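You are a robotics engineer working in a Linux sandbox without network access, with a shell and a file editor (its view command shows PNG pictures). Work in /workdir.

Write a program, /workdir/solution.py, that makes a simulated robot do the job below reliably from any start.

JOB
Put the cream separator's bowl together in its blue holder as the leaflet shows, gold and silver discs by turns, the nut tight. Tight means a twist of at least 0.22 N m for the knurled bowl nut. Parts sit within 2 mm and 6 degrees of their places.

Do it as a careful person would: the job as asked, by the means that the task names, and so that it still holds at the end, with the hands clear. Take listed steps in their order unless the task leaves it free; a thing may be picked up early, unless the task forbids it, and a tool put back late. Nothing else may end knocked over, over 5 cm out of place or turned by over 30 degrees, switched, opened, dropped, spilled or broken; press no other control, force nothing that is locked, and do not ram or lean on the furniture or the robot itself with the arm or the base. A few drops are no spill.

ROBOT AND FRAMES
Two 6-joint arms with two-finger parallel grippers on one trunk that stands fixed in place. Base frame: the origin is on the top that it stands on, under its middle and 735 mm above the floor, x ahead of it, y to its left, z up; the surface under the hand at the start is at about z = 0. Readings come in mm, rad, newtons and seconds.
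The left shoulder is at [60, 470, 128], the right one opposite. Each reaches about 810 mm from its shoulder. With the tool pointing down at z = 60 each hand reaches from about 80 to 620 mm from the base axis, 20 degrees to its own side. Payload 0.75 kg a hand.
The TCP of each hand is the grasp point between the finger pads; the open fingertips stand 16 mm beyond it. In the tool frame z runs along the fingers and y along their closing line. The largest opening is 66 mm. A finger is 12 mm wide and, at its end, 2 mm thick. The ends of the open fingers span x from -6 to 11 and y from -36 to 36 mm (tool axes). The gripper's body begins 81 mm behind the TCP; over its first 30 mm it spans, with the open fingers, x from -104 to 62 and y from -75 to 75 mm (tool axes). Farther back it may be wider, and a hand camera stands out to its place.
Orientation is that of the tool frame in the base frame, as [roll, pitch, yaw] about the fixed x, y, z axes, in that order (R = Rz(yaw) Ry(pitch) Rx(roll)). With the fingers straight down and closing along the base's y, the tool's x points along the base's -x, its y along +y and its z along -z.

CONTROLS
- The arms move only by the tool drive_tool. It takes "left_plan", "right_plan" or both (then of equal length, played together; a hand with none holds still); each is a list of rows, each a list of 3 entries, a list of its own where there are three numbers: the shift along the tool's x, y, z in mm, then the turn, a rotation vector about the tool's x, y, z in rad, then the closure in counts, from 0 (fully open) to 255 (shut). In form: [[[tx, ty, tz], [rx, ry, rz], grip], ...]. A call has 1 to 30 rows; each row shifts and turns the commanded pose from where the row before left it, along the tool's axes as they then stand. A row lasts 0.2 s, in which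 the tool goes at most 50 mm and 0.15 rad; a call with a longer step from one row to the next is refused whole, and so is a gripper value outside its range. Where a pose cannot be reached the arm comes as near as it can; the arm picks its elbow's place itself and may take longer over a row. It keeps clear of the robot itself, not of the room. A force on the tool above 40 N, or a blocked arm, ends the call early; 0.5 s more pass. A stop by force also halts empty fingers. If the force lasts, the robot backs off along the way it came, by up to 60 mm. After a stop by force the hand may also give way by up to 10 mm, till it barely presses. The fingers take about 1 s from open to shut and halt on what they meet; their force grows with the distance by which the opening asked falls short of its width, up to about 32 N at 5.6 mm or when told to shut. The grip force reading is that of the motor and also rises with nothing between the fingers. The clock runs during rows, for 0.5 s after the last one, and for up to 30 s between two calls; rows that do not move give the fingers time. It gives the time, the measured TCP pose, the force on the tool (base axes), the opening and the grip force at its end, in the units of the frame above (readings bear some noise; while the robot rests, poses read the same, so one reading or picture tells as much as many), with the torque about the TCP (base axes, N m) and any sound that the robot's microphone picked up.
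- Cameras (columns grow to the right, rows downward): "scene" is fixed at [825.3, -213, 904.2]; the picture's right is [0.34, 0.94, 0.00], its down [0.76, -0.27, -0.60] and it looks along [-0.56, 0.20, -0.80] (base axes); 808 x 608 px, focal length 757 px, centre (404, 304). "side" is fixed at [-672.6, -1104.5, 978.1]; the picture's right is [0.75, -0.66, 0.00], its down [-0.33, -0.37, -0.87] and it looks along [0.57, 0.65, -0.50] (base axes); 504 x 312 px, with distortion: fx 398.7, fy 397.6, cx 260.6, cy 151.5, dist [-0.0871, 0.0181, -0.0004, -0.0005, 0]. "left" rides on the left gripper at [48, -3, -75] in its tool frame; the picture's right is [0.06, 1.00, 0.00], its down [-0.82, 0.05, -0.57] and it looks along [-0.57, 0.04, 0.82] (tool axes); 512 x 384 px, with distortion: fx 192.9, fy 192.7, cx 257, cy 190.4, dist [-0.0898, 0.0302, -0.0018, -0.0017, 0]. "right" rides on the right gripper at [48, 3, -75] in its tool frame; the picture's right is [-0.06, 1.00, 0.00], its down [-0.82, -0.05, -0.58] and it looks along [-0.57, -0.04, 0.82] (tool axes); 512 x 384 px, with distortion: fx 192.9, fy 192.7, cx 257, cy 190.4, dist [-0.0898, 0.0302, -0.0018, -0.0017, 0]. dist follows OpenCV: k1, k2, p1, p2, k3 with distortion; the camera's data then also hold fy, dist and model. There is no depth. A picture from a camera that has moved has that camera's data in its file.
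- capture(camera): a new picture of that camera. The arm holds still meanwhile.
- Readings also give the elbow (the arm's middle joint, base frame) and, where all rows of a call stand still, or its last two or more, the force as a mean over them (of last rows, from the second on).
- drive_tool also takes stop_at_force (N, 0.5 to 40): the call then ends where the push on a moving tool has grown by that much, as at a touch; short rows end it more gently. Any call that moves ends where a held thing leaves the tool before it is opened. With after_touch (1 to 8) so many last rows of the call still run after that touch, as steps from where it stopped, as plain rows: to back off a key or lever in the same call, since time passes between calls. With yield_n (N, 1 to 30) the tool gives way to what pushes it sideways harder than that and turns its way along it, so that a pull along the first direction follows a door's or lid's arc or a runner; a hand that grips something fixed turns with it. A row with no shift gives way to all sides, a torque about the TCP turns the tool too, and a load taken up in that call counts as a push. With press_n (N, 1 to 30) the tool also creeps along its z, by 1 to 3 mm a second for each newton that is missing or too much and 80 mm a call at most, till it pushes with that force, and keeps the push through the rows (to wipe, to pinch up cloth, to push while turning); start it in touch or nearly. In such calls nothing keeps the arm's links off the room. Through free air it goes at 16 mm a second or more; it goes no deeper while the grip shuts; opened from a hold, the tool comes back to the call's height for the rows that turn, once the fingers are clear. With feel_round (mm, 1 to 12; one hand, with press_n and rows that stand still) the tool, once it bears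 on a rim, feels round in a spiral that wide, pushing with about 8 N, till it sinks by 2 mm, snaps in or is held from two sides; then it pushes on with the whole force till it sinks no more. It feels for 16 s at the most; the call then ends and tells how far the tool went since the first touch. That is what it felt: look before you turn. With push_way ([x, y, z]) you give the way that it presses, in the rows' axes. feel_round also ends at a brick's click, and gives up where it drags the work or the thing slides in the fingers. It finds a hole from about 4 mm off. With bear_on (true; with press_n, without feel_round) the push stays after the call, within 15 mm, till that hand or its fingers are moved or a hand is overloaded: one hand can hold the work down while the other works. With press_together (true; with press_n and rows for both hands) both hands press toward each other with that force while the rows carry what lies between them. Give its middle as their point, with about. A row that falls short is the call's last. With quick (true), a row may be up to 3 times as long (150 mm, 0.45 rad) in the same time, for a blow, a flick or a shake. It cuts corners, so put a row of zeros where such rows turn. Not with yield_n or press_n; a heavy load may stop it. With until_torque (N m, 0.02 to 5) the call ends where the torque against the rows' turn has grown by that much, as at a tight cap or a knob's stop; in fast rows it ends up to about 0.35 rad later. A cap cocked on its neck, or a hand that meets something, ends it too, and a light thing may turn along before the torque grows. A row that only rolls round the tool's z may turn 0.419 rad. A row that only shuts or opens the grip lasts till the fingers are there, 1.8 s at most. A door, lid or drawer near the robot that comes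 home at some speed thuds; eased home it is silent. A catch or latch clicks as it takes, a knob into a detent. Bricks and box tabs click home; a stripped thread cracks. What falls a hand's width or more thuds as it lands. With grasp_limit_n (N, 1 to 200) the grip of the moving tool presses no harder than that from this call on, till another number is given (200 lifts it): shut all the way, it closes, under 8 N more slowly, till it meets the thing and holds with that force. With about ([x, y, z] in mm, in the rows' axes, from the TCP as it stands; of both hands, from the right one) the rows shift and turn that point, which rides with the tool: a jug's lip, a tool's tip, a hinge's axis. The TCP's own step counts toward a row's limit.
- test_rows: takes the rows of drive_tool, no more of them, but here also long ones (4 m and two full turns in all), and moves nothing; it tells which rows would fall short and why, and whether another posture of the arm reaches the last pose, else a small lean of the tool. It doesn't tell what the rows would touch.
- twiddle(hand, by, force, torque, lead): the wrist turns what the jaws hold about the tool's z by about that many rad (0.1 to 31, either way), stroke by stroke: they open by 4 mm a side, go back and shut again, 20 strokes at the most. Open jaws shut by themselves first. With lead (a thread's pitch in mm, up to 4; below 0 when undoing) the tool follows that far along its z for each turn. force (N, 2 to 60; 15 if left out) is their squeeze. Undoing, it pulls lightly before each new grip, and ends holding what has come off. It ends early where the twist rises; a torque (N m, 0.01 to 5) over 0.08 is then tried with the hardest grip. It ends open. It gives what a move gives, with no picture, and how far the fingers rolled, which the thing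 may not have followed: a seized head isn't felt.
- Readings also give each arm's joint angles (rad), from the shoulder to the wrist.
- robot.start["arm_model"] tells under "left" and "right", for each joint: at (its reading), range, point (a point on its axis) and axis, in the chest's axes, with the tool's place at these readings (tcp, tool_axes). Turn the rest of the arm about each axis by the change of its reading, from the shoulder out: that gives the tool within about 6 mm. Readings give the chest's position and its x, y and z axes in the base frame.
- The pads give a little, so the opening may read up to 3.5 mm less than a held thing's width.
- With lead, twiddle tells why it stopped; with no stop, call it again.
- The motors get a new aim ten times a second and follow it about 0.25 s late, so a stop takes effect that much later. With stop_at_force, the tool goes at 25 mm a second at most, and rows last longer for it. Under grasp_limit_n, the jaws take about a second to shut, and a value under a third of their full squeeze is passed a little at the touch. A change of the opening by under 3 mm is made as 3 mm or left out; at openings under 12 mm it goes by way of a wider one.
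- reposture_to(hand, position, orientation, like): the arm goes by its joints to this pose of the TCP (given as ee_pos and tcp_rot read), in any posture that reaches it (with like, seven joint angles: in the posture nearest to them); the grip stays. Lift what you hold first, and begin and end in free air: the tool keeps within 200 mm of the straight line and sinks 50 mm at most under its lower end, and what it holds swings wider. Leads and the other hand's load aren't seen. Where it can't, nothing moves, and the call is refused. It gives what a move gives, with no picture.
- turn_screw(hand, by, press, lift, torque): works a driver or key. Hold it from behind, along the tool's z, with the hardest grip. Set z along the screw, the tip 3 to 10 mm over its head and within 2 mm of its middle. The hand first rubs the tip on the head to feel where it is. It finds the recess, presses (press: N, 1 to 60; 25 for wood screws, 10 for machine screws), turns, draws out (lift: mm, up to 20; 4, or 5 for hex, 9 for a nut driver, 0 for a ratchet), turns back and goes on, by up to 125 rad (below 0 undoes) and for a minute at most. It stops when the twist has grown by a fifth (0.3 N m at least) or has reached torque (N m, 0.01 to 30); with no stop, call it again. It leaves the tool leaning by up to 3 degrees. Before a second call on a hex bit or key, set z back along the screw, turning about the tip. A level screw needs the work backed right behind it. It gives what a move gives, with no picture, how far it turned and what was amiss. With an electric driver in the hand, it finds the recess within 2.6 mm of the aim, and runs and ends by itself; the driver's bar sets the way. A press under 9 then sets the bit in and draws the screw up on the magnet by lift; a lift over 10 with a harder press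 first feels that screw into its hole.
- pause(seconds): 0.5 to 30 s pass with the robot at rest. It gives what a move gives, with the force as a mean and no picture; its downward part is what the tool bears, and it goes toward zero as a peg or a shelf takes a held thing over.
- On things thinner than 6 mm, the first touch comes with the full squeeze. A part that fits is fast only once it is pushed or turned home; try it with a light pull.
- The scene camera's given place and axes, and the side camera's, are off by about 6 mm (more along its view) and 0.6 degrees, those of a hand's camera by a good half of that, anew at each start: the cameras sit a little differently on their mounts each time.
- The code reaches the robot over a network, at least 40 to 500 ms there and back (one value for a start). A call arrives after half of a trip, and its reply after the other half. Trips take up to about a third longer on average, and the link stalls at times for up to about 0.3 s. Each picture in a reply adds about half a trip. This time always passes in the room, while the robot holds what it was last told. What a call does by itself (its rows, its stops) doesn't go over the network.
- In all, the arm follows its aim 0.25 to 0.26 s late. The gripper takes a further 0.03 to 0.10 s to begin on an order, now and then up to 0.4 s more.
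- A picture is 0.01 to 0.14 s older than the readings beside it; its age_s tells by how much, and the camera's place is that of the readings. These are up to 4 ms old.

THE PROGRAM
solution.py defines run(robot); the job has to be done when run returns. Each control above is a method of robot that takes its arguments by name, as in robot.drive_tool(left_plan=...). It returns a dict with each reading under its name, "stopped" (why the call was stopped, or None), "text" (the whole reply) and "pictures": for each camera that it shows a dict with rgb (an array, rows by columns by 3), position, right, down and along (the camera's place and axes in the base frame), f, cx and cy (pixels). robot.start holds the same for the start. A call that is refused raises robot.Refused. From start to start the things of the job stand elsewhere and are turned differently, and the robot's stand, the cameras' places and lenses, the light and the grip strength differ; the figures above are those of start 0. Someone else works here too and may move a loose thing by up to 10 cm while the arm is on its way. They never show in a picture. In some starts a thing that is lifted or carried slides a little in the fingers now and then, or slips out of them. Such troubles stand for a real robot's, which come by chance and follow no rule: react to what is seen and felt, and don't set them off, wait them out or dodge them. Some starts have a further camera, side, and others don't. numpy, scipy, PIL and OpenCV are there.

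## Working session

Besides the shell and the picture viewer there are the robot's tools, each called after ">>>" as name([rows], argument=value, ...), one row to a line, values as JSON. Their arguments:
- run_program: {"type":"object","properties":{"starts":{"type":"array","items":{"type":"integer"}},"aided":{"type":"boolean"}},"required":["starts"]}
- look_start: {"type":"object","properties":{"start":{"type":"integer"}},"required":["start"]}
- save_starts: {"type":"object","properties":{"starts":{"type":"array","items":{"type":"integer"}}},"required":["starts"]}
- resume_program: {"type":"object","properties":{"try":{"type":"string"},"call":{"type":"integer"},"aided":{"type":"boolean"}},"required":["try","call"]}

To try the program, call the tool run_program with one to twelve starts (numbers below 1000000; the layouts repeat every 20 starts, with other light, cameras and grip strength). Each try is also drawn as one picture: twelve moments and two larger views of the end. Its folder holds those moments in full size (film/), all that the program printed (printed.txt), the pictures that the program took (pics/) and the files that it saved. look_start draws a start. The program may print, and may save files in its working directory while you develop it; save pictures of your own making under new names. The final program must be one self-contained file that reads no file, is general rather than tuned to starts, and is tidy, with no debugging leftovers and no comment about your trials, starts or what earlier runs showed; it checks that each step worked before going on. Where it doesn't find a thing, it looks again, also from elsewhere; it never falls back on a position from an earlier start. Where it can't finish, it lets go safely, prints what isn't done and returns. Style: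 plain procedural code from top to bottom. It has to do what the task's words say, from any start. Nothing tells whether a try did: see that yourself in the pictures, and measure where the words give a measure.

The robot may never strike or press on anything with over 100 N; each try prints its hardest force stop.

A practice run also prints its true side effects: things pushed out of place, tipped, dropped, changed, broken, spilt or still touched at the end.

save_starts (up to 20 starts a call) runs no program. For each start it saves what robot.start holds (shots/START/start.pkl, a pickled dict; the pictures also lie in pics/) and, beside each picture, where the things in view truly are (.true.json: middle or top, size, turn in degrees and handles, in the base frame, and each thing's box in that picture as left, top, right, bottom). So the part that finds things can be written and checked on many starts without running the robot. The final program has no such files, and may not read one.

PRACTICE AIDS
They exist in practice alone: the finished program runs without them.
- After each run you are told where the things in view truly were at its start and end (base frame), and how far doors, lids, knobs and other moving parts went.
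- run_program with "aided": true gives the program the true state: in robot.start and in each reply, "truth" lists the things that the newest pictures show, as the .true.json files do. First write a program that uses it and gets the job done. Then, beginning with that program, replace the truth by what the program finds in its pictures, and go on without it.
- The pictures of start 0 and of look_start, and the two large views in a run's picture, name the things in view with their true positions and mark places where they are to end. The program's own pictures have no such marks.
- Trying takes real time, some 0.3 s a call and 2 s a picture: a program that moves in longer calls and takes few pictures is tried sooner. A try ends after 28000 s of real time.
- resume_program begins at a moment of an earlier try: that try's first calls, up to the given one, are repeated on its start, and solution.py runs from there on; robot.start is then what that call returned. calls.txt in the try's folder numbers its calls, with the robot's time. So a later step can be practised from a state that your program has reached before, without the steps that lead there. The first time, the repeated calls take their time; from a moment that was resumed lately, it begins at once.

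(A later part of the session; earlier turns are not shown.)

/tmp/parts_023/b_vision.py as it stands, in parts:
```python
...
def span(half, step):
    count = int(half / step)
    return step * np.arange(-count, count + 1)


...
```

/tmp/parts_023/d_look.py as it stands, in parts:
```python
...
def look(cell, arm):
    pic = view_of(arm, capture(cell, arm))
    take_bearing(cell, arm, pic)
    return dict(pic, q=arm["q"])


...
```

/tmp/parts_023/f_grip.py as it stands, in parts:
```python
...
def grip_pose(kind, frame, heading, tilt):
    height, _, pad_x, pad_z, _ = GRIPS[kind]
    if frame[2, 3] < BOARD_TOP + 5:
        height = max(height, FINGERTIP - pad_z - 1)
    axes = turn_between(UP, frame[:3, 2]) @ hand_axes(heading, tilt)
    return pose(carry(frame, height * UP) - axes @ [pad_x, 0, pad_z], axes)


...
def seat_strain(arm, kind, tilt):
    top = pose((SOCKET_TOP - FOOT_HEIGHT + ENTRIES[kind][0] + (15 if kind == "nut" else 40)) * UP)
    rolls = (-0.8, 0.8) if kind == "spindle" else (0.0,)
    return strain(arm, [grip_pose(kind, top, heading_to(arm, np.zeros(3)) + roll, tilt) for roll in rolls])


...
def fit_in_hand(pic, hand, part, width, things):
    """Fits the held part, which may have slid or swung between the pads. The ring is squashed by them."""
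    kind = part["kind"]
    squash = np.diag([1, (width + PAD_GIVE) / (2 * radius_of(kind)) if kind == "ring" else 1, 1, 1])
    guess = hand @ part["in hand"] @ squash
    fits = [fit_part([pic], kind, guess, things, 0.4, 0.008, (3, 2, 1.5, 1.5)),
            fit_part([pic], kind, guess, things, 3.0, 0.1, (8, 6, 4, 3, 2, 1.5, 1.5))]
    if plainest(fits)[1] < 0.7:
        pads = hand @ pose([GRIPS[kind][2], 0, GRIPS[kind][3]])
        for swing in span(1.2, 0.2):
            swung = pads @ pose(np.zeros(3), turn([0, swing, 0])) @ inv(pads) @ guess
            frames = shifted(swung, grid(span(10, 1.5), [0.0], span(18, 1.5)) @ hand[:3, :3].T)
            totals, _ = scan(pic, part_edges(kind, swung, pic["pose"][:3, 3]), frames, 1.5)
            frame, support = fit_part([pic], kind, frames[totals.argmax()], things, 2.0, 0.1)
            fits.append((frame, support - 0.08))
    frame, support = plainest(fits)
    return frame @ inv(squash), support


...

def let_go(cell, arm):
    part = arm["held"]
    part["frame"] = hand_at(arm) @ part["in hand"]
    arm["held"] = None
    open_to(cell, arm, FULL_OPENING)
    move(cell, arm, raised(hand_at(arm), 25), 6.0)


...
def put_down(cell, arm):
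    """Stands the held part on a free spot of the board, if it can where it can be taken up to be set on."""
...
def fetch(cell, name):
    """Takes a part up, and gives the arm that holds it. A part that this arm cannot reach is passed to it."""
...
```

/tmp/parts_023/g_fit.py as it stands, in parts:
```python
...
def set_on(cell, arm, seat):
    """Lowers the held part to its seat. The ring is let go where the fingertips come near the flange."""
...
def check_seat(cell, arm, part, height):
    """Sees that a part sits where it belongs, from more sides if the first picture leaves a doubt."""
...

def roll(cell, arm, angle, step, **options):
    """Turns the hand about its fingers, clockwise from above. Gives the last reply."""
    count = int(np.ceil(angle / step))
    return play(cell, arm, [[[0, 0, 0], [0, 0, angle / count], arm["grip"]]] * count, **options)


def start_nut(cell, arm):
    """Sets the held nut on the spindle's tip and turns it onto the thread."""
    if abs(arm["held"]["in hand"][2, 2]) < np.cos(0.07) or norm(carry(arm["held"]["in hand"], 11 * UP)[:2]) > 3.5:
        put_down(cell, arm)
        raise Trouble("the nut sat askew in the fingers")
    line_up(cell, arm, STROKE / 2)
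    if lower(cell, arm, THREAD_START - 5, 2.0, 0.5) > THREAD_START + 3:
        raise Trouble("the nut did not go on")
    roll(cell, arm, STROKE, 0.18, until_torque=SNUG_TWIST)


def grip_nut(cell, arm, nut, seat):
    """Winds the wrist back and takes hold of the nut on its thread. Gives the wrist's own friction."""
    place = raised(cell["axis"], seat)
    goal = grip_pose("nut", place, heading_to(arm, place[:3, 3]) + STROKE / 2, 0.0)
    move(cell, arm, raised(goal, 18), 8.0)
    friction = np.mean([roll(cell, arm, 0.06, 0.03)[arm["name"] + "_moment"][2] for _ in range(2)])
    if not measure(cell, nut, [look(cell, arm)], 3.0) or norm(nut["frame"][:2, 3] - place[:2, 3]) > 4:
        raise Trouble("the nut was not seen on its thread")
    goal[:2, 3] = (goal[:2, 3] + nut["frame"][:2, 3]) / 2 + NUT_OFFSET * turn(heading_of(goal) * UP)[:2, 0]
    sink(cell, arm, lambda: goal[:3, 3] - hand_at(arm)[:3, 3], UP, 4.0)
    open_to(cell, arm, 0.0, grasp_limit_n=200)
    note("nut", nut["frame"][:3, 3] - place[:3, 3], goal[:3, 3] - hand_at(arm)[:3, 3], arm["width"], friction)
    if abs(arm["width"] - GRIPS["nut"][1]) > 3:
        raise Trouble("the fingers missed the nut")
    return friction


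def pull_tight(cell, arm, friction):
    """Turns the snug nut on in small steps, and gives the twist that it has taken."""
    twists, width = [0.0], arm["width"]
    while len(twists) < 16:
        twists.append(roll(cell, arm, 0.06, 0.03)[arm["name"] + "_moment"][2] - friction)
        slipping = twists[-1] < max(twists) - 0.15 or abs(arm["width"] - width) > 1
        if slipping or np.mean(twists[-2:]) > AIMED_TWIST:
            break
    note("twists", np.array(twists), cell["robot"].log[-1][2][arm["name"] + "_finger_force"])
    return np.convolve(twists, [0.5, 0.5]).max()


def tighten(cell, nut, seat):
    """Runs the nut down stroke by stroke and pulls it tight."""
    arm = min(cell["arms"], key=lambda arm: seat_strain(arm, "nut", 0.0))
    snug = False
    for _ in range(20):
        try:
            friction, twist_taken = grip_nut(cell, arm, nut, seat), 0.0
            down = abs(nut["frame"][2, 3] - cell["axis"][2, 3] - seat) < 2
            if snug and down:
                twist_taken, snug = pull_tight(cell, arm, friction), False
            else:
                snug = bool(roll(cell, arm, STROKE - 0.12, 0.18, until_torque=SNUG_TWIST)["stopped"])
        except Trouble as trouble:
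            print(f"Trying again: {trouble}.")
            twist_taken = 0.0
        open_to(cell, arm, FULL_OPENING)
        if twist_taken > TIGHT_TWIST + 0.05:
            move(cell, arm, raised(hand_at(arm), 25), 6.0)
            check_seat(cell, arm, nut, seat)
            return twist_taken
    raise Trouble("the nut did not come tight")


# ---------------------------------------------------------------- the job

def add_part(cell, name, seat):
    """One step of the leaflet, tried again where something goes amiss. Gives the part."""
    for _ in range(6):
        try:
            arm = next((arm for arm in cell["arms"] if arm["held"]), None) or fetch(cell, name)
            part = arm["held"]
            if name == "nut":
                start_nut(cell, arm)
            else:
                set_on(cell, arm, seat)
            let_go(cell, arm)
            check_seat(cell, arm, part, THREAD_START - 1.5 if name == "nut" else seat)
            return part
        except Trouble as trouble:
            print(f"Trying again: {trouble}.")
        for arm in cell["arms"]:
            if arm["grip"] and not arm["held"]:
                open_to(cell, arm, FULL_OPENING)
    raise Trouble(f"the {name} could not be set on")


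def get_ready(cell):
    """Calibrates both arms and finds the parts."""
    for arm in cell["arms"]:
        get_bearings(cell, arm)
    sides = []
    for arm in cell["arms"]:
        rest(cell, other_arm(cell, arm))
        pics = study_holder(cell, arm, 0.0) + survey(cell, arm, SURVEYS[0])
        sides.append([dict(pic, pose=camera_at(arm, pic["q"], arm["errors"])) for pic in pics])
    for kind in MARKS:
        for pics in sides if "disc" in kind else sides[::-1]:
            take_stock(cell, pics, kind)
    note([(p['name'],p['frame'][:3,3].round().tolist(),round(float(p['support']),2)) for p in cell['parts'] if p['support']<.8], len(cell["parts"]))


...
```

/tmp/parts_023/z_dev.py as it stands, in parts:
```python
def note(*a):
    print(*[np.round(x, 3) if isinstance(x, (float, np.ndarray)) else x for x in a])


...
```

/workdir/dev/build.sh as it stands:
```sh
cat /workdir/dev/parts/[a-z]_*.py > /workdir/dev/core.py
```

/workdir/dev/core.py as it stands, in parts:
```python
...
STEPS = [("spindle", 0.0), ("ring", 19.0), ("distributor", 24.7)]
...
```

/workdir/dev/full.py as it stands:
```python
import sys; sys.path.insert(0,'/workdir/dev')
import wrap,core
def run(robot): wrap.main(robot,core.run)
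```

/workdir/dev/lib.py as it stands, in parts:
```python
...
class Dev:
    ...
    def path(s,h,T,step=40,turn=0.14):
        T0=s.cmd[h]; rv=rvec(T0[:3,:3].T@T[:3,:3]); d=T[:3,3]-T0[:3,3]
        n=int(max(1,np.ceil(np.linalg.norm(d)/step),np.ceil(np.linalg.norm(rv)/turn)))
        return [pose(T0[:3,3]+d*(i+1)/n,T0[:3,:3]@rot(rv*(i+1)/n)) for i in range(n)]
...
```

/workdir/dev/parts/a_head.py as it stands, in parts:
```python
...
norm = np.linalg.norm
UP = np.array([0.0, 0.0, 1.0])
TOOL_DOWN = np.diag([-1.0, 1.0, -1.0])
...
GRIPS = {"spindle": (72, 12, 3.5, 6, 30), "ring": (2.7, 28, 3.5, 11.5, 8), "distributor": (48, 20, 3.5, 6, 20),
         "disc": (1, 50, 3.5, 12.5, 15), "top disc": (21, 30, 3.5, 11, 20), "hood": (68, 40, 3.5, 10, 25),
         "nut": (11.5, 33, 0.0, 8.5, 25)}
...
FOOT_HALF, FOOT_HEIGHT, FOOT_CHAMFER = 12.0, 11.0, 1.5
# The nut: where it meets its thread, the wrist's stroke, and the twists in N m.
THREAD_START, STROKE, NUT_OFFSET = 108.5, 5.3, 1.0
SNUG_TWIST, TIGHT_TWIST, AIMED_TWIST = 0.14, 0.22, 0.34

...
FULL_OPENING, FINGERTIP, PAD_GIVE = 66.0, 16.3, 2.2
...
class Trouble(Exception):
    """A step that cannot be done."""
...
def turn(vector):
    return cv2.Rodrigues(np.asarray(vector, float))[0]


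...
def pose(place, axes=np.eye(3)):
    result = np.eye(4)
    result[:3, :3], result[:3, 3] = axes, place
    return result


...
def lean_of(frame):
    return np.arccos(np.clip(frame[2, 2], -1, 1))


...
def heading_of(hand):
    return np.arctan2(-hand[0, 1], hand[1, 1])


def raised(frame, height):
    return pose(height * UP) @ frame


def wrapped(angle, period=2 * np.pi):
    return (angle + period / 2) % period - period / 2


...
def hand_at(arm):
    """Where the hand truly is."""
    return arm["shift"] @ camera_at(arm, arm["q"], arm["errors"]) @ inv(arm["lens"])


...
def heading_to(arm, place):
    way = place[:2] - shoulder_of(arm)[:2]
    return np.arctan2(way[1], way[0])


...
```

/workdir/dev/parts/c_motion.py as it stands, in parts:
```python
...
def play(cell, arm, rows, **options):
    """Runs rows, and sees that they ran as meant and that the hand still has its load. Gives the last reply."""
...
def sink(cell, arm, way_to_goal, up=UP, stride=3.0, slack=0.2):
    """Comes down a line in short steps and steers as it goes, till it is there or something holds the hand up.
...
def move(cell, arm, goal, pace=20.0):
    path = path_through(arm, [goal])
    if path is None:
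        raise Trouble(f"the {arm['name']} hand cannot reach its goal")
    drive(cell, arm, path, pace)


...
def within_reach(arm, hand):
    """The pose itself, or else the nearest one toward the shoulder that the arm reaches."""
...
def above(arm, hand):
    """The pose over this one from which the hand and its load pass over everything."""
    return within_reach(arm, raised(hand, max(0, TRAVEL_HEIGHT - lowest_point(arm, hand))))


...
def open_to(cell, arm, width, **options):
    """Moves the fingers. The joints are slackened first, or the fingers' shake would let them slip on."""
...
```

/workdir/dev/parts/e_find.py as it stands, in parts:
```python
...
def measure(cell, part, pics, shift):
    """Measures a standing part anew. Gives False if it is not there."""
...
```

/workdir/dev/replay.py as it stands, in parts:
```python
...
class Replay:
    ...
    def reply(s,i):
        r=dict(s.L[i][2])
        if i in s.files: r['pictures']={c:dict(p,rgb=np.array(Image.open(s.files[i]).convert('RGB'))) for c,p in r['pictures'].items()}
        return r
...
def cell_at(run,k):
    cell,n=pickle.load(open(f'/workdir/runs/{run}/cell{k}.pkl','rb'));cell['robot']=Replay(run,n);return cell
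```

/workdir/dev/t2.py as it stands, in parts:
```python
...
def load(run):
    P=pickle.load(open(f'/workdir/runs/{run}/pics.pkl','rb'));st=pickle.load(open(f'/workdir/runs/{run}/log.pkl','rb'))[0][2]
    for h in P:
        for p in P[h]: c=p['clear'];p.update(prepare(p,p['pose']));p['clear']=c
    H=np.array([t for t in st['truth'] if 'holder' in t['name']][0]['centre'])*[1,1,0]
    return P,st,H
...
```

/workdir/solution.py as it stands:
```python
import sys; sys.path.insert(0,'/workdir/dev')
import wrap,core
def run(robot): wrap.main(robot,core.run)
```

```bash
cd /workdir && python3 - <<'P'
def sub(f,a,b):
    p='dev/parts/'+f;s=open(p).read();assert s.count(a)==1,(f,a,s.count(a));open(p,'w').write(s.replace(a,b))
def between(f,a,b,new):
    p='dev/parts/'+f;s=open(p).read();i=s.index(a);j=s.index(b,i);open(p,'w').write(s[:i]+new+s[j:])
# 5
sub('f_grip.py','''        for swing in span(1.2, 0.2):
''','''        for swing in span(0.2 if kind == "ring" else 1.2, 0.2):
''')
sub('f_grip.py','''            fits.append((frame, support - 0.08))''','''            fits.append((frame, support - 0.08 - 0.1 * abs(swing)))''')
between('g_fit.py','def add_part(','def get_ready(','''def start_afresh(cell, arm):
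    """Puts down what the hand holds, so that it can be gripped anew; else opens the empty hand."""
    try:
        if arm["held"]:
            put_down(cell, arm)
    except Trouble as trouble:
        print(f"Trying again: {trouble}.")
    if arm["grip"] and not arm["held"]:
        open_to(cell, arm, FULL_OPENING)


def add_part(cell, name, seat):
    """One step of the leaflet, tried again where something goes amiss. Gives the part."""
    for _ in range(7):
        holder = next((arm for arm in cell["arms"] if arm["held"]), None)
        try:
            arm = holder or fetch(cell, name)
            part = arm["held"]
            if name == "nut":
                start_nut(cell, arm)
            else:
                set_on(cell, arm, seat)
            let_go(cell, arm)
            check_seat(cell, arm, part, THREAD_START - 1.5 if name == "nut" else seat)
            return part
        except Trouble as trouble:
            print(f"Trying again: {trouble}.")
        for arm in cell["arms"]:
            if holder or not arm["held"]:
                start_afresh(cell, arm)
    raise Trouble(f"the {name} could not be set on")


''')
# 6
between('g_fit.py','def roll(','def start_nut(','''def roll(cell, arm, angle, step, **options):
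    """Turns the hand about its fingers, clockwise from above. Gives the last reply."""
    count = 1 + int(abs(angle) / step)
    return play(cell, arm, [[[0, 0, 0], [0, 0, angle / count], arm["grip"]]] * count, **options)


''')
between('g_fit.py','def grip_nut(','def pull_tight(','''def reach_for_nut(cell, arm, nut, seat):
    """Winds the wrist back and brings the open fingers round the nut on its thread."""
    place = raised(cell["axis"], seat)
    goal = grip_pose("nut", raised(place, NUT_RISE), heading_to(arm, place[:3, 3]) + STROKE / 2, 0.0)
    goal[:2, 3] += NUT_OFFSET * turn(heading_of(goal) * UP)[:2, 0]
    hand = hand_at(arm)
    if norm(goal[:3, 3] - hand[:3, 3]) < 8:
        roll(cell, arm, wrapped(heading_of(hand) - heading_to(arm, place[:3, 3])) - STROKE / 2, 0.4)
    else:
        move(cell, arm, raised(goal, 15), 8.0)
    for _ in range(4):
        if not measure(cell, nut, [look(cell, arm)], 3.0) or norm(nut["frame"][:2, 3] - place[:2, 3]) > 4:
            raise Trouble("the nut was not seen on its thread")
        aim = goal[:3, 3] + np.r_[nut["frame"][:2, 3] - place[:2, 3], 0] / 2
        way = aim - hand_at(arm)[:3, 3]
        if way[2] < -3:
            sink(cell, arm, lambda: aim - hand_at(arm)[:3, 3], UP, 3.0)
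            way = aim - hand_at(arm)[:3, 3]
        note("nut", nut["frame"][:3, 3] - place[:3, 3], way, lean_of(hand_at(arm) @ pose(np.zeros(3), TOOL_DOWN)))
        if norm(way[:2]) < 2.2 and abs(way[2]) < 3.5:
            return
        move(cell, arm, raised(goal, 15), 8.0)
    raise Trouble("the fingers did not come round the nut")


def grip_nut(cell, arm):
    open_to(cell, arm, 0.0, grasp_limit_n=200)
    if abs(arm["width"] - GRIPS["nut"][1]) > 3:
        raise Trouble("the fingers missed the nut")


def twist_after_step(cell, arm):
    return roll(cell, arm, 0.059, 0.03)[arm["name"] + "_moment"][2]


''')
between('g_fit.py','def pull_tight(','def tighten(','''def pull_tight(cell, arm):
    """Turns the snug nut on in small steps, and gives the twist that it has taken beyond the wrist's friction."""
    friction = np.mean([twist_after_step(cell, arm) for _ in range(3)][1:])
    grip_nut(cell, arm)
    twists, width = [0.0], arm["width"]
    while len(twists) < 16:
        twists.append(twist_after_step(cell, arm) - friction)
        slipping = twists[-1] < max(twists) - 0.15 or abs(arm["width"] - width) > 1
        if slipping or np.mean(twists[-2:]) > AIMED_TWIST:
            break
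    note("twists", friction, np.array(twists), cell["robot"].log[-1][2][arm["name"] + "_finger_force"])
    return np.convolve(twists, [0.5, 0.5]).max()


''')
between('g_fit.py','def tighten(','# ---------------------------------------------------------------- the job','''def tighten(cell, nut, seat):
    """Runs the nut down stroke by stroke and pulls it tight."""
    arm = min(cell["arms"], key=lambda arm: seat_strain(arm, "nut", 0.0))
    snug = False
    for _ in range(24):
        twist_taken = 0.0
        try:
            reach_for_nut(cell, arm, nut, seat)
            if snug and abs(nut["frame"][2, 3] - cell["axis"][2, 3] - seat) < 2:
                twist_taken, snug = pull_tight(cell, arm), False
            else:
                grip_nut(cell, arm)
                snug = bool(roll(cell, arm, STROKE, 0.18, until_torque=SNUG_TWIST)["stopped"])
            open_to(cell, arm, NUT_CLEARANCE)
        except Trouble as trouble:
            print(f"Trying again: {trouble}.")
            stand_back(cell, arm)
        if twist_taken > TIGHT_TWIST + 0.05:
            stand_back(cell, arm)
            check_seat(cell, arm, nut, seat)
            return twist_taken
    raise Trouble("the nut did not come tight")


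''')
sub('f_grip.py','''def let_go(cell, arm):
    part = arm["held"]
    part["frame"] = hand_at(arm) @ part["in hand"]
    arm["held"] = None
    open_to(cell, arm, FULL_OPENING)
    move(cell, arm, raised(hand_at(arm), 25), 6.0)
''','''def stand_back(cell, arm):
    open_to(cell, arm, FULL_OPENING)
    move(cell, arm, within_reach(arm, raised(hand_at(arm), 25)), 6.0)


def let_go(cell, arm):
    part = arm["held"]
    part["frame"] = hand_at(arm) @ part["in hand"]
    arm["held"] = None
    stand_back(cell, arm)
''')
sub('a_head.py','''# The nut: where it meets its thread, the wrist's stroke, and the twists in N m.
THREAD_START, STROKE, NUT_OFFSET = 108.5, 5.3, 1.0
''','''# The nut: where it meets its thread, the wrist's stroke, the fingers' place and opening, the twists in N m.
THREAD_START, STROKE, NUT_OFFSET, NUT_RISE, NUT_CLEARANCE = 108.5, 5.3, 1.0, 2.5, 52.0
''')
P
sh dev/build.sh; python3 -c "
import sys;sys.path.insert(0,'dev');import core"; sh dev/o.sh 023_start6 | grep -A60 "13 nut" | grep -v -e '^ at' -e '^ down' -e TRUE | cut -c1-160; python3 - <<'P'
import pickle,numpy as np
L=pickle.load(open('/workdir/runs/023_start6/log.pkl','rb'))
for i,(m,k,r) in enumerate(L):
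    if 'until_torque' in k: print(i,r['time_s'],r['stopped'],L[i-1][2].get('left_joint angles',[0]*7)[6],r['left_joint angles'][6],r['left_ee_pos'],np.array(r['left_ee_pos'])-L[i-1][2]['left_ee_pos'])
print(L[0][2]['arm_model']['left']['range'])
P
```

```text
===== 13 nut # 622
pick nut right 0.58 0.0 [-33.38 -342.3 9.76] 0.0
#636 STOPPED stopped in row 3 (right hand): the force on the tool passed its limit at 46 N (the readings are from after the stop); the commanded pose is now the
Trying again: the right hand was stopped.
pick nut right 0.58 0.0 [-33.28 -342.34 9.63] 0.0
 shake [-1.7 3.2 -2.8] [7.2 24.66 21.93] 32.3
 shake [-1.5 -1.4 -0.6] [-2.38 4.46 3.13] 66.1
pick nut left -1.37 0.0 [-116.45 -14.46 9.26] 0.0
 shake [-1.5 3. -0.51] [2.25 7.65 6.28] 32.3
 shake [0.2 -0.6 1.41] [4.62 6.94 22.71] 66.1
sits True nut [-0.32 -0.96 -0.73] 0.05 0.85
===== 14 tighten # 696
 shake [0.7 -0.4 -2.2] [3.94 -11.45 9.05] 30.8
nut [-0.36 -0.93 8.66] [-0.3 0.35 2.51] 30.8 0.08
#707 STOPPED stopped in row 29 (left hand): the torque grew by the amount asked; the commanded pose is now the measured one
 shake [-0.3 -0.5 -0.2] [0. 0. 0.] 65.7
 shake [-0.4 -0.9 -1.7] [4.86 -16.22 4.17] 32.3
nut [0.2 -1.19 7.49] [-0.88 0.06 1.64] 32.3 0.07
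 shake [-0.1 -0.7 -3.1] [-0.02 -3.54 -6.82] 66.1
 shake [0.2 -0.5 -3.8] [4.26 -17.94 19.43] 39.5
nut [-0.34 -0.75 5.76] [-0.32 0.78 5.11] 39.5 0.06
Trying again: the fingers missed the nut.
 shake [-1.1 1.3 -0.5] [0.85 -2.6 -7.] 65.7
 shake [1. 0. -0.4] [-3.7 -7.74 4.72] 32.3
nut [-0.21 -0.8 5.83] [-1.26 0.39 0.84] 32.3 0.08
 shake [-0.8 0.01 -0.1] [-0.31 -0.76 -2.73] 66.1
 shake [0.4 -0. -1.2] [3.68 -13.27 10.84] 32.3
nut [-0.28 -0.76 4.39] [-0.1 0.13 2.22] 32.3 0.09
 shake [-0.5 -0.2 0.2] [1.25 -1.13 -5.83] 66.1
 shake [-0.1 1.7 -4.7] [-2.01 -6.82 -8.77] 39.5
nut [-0.16 -1.05 3.1] [-0.39 -2.02 6.03] 39.5 0.08
Trying again: the fingers missed the nut.
 shake [-0.3 -0.2 0.3] [1.22 1. -7.] 65.7
 shake [0.5 -1.2 -1.2] [3.85 -7.83 -9.88] 32.7
nut [-0.47 -0.58 3.31] [-0.72 1.19 3.83] 32.7 0.08
 shake [-1.7 0.6 0.3] [-0.1 -3.21 -5.53] 66.1
 shake [0.6 0. -0.2] [-3.99 -9.4 6.93] 33.1
nut [-0.23 -1.03 1.76] [-0.63 0.2 0.72] 33.1 0.1
#787 STOPPED stopped in row 29 (left hand): the torque grew by the amount asked; the commanded pose is now the measured one
 shake [-0. -0. -0.] [0. 0. 0.] 66.1
 shake [0.8 -1.1 -2.8] [3.18 -16.55 9.44] 33.1
nut [-0.14 -0.53 0.16] [-0.76 0.82 2.72] 33.1 0.1
twists [0. 0.26 0.18 0.14 -0.05] 28.7
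 shake [-1. -0.4 0.1] [0.69 -3.99 -7.] 65.4
 shake [0.4 1.2 1.2] [3.16 -8.05 8.08] 33.1
nut [-0.1 -1.01 0.2] [-0.74 -1.17 0.71] 33.1 0.07
#815 STOPPED stopped in row 3 (left hand): the torque grew by the amount asked; the commanded pose is now the measured one
 shake [-0. -0. -0.] [0. 0. 0.] 66.1
 shake [-0.2 -0.3 -6.2] [3.49 -17.51 6.3] 39.5
nut [-0.17 -0.97 0.38] [-0.79 -0.28 9.47] 39.5 0.07
Trying again: the fingers missed the nut.
 shake [0.2 0.5 -0.8] [0.87 -2.84 -7.] 65.7
 shake [0.9 -0.2 -1.1] [-1.95 -8.36 3.95] 32.7
nut [-0.21 -0.89 0.11] [-1.19 0.04 1.16] 32.7 0.08
twists [0. 0.01 0.35 0.34] 29.2
693 1255.9 None 2.651 -2.635 [333.3, 11.7, 155.3] [-0.1  1.  -2.1]
707 1294.2 stopped in row 29 (left hand): the torque grew by the amount asked; the commanded pose is now the measured one 2.525 -2.264 [334.7, 14.5, 145.5] [2.  2.7 0.2]
719 1328.1 None 2.531 -2.641 [333.5, 12.1, 144.8] [ 0.   0.1 -1.4]
741 1379.8 None 2.529 -2.641 [333.4, 12.7, 145.6] [-0.4  0.8 -1.3]
752 1412.4 None 2.532 -2.635 [332.7, 14.0, 145.1] [ 0.3  1.8 -0.5]
776 1467.2 None 2.524 -2.644 [334.1, 12.7, 143.9] [ 1.1  1.5 -0.2]
787 1500.1 stopped in row 29 (left hand): the torque grew by the amount asked; the commanded pose is now the measured one 2.527 -2.525 [333.7, 12.9, 146.2] [ 0.6  0.9 -0.9]
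815 1554.2 stopped in row 3 (left hand): the torque grew by the amount asked; the commanded pose is now the measured one 2.524 2.396 [333.6, 13.2, 147.2] [ 0.5 -0.3  0. ]
[[-3.05433, 3.05433], [-1.81514, 1.22173], [0.0, 0.0], [0.03491, 3.10669], [-3.05433, 3.05433], [-1.8326, 2.19911], [-3.05433, 3.05433]]
```

```bash
cd /workdir && cat > /tmp/ed.py <<'P'
def sub(f,a,b):
    p='/workdir/dev/parts/'+f;s=open(p).read();assert s.count(a)==1,(f,a,s.count(a));open(p,'w').write(s.replace(a,b))
def between(f,a,b,new):
    p='/workdir/dev/parts/'+f;s=open(p).read();i=s.index(a);j=s.index(b,i) if b else len(s);open(p,'w').write(s[:i]+new+s[j:])
P
python3 - <<'P'
import sys;sys.path.insert(0,'/tmp')
from ed import *
between('g_fit.py','''    hand = hand_at(arm)
    if norm(goal''','def grip_nut(','''    if norm(goal[:3, 3] - hand_at(arm)[:3, 3]) < 14:
        roll(cell, arm, wrapped(heading_of(hand_at(arm)) - heading_to(arm, place[:3, 3])) - STROKE / 2, 0.4)
    else:
        move(cell, arm, raised(goal, 18), 8.0)
    for _ in range(4):
        if not measure(cell, nut, [look(cell, arm)], 3.0) or norm(nut["frame"][:2, 3] - place[:2, 3]) > 4:
            raise Trouble("the nut was not seen on its thread")
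        aim = (goal + (nut["frame"] - place) / 2)[:3, 3]
        leeway = 3.5 + max(0, aim[2] - goal[2, 3])
        if hand_at(arm)[2, 3] > aim[2] + leeway:
            sink(cell, arm, lambda: aim - hand_at(arm)[:3, 3], UP, 3.0)
        way = aim - hand_at(arm)[:3, 3]
        note("nut", nut["frame"][:3, 3] - place[:3, 3], way, np.arccos(-hand_at(arm)[2, 2]))
        if norm(way[:2]) < 2.2 and abs(way[2]) < leeway:
            return
        move(cell, arm, raised(goal, 18), 8.0)
    raise Trouble("the fingers did not come round the nut")


''')
P
sh dev/build.sh; cp dev/full.py solution.py; python3 -c "
import sys;sys.path.insert(0,'dev');import core"; cat /tmp/prof.py; free -m
```

```text
import sys,os,resource,cProfile,pstats; sys.path.insert(0,'/workdir/dev');os.chdir('/tmp')
from replay import *
from core import *
np.set_printoptions(precision=1,suppress=True,linewidth=200)
print('base MB',resource.getrusage(0).ru_maxrss//1024)
r=Replay(sys.argv[1]);cell={"robot": r, "arms": [make_arm(r.start, name) for name in ("left", "right")],"axis": pose(28*UP), "parts": [], "lost": []}
cProfile.run('get_ready(cell)','/tmp/p.out');print('peak MB',resource.getrusage(0).ru_maxrss//1024)
import io;s=io.StringIO();pstats.Stats('/tmp/p.out',stream=s).sort_stats('cumtime').print_stats(16);print('\n'.join(l[:44]+l.split('(')[-1] for l in s.getvalue().split('\n')[7:-3]))
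print([(p['name'],p['frame'][:3,3].round().tolist(),round(float(p['support']),2)) for p in cell['parts'] if 'disc' not in p['name']])
               total        used        free      shared  buff/cache   available
Mem:            3984         342        3496          13         369        3642
Swap:              0           0           0
```

```bash
cd /workdir && (python3 /tmp/prof.py 023_start5 2>&1 | tail -1 &  python3 /tmp/prof.py 023_start6 2>&1 | tail -1; wait)
cat > /tmp/dry.py <<'P'
import sys,os; sys.path.insert(0,'/workdir/dev');os.chdir('/tmp')
from replay import *
from core import *
np.set_printoptions(precision=1,suppress=True,linewidth=200)
cell=cell_at('023_start6',3)
for a in cell['arms']: a['push']=0
try: add_part(cell,*STEPS[3])
except End as e: print('end',e)
cell=cell_at('023_start6',14)
for a in cell['arms']: a['push']=0
try: tighten(cell,[p for p in cell['parts'] if p['name']=='nut'][0],98.5)
except End as e: print('end',e)
P
python3 /tmp/dry.py 2>&1 | tail -20
```

```text
[('ring', [80.0, -275.0, 20.0], 0.85), ('spindle', [126.0, -71.0, 9.0], 0.73), ('hood', [-42.0, -153.0, 9.0], 0.72), ('distributor', [120.0, -352.0, 9.0], 0.9), ('nut', [-62.0, -335.0, 9.0], 0.86)]
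[('ring', [80.0, -275.0, 19.0], 0.88), ('spindle', [117.0, -75.0, 9.0], 0.83), ('hood', [-59.0, -256.0, 9.0], 0.84), ('distributor', [165.0, -385.0, 7.0], 0.68), ('nut', [-34.0, -342.0, 9.0], 0.91)]
  down 77.5 [0.4 0.1 0. ] 0.013
   . [ 0.3  1.1 -7.9] 0.0 1
   . [ 1.  -0.2 -2.7] 0.4 1
   . [ 0.5  0.4 -2. ] 0.0 1
   . [ 0.2  0.6 -0.4] 0.4 1
  down 68.5 [ 0.2  0.6 -0.4] 0.015
   . [ -0.2   0.7 -34.9] 1.1 1
   . [ -0.7   1.3 -30.1] 0.0 1
   . [  0.2   0.2 -24. ] 0.0 1
   . [ -0.5  -0.1 -19.7] 1.7 1
   . [ -0.3  -0.7 -14.1] 1.4 1
   . [  0.1  -0.6 -11.2] 1.6 1
   . [-0.3 -0.1 -5.1] 1.6 1
   . [-0.6 -0.1 -0.9] 1.1 1
   . [-0.5 -0.4 -0.1] 1.0 1
  down 30.7 [-0.5 -0.4 -0.1] 0.019
  shake [-0.9  1.3 -0.7] [-2.5  9.8  6.8] 66.1
sits True gold disc [-0.7  1.5  0.4] 0.0 0.87571645
   TRUE #233 bowspi(0,0) 28-137 t0 searin(-1,0) 47-52 t0 mildis(0,1) 53-113 t0 pipdis(0,2) 58-70 t0
end (699, 'capture')
```

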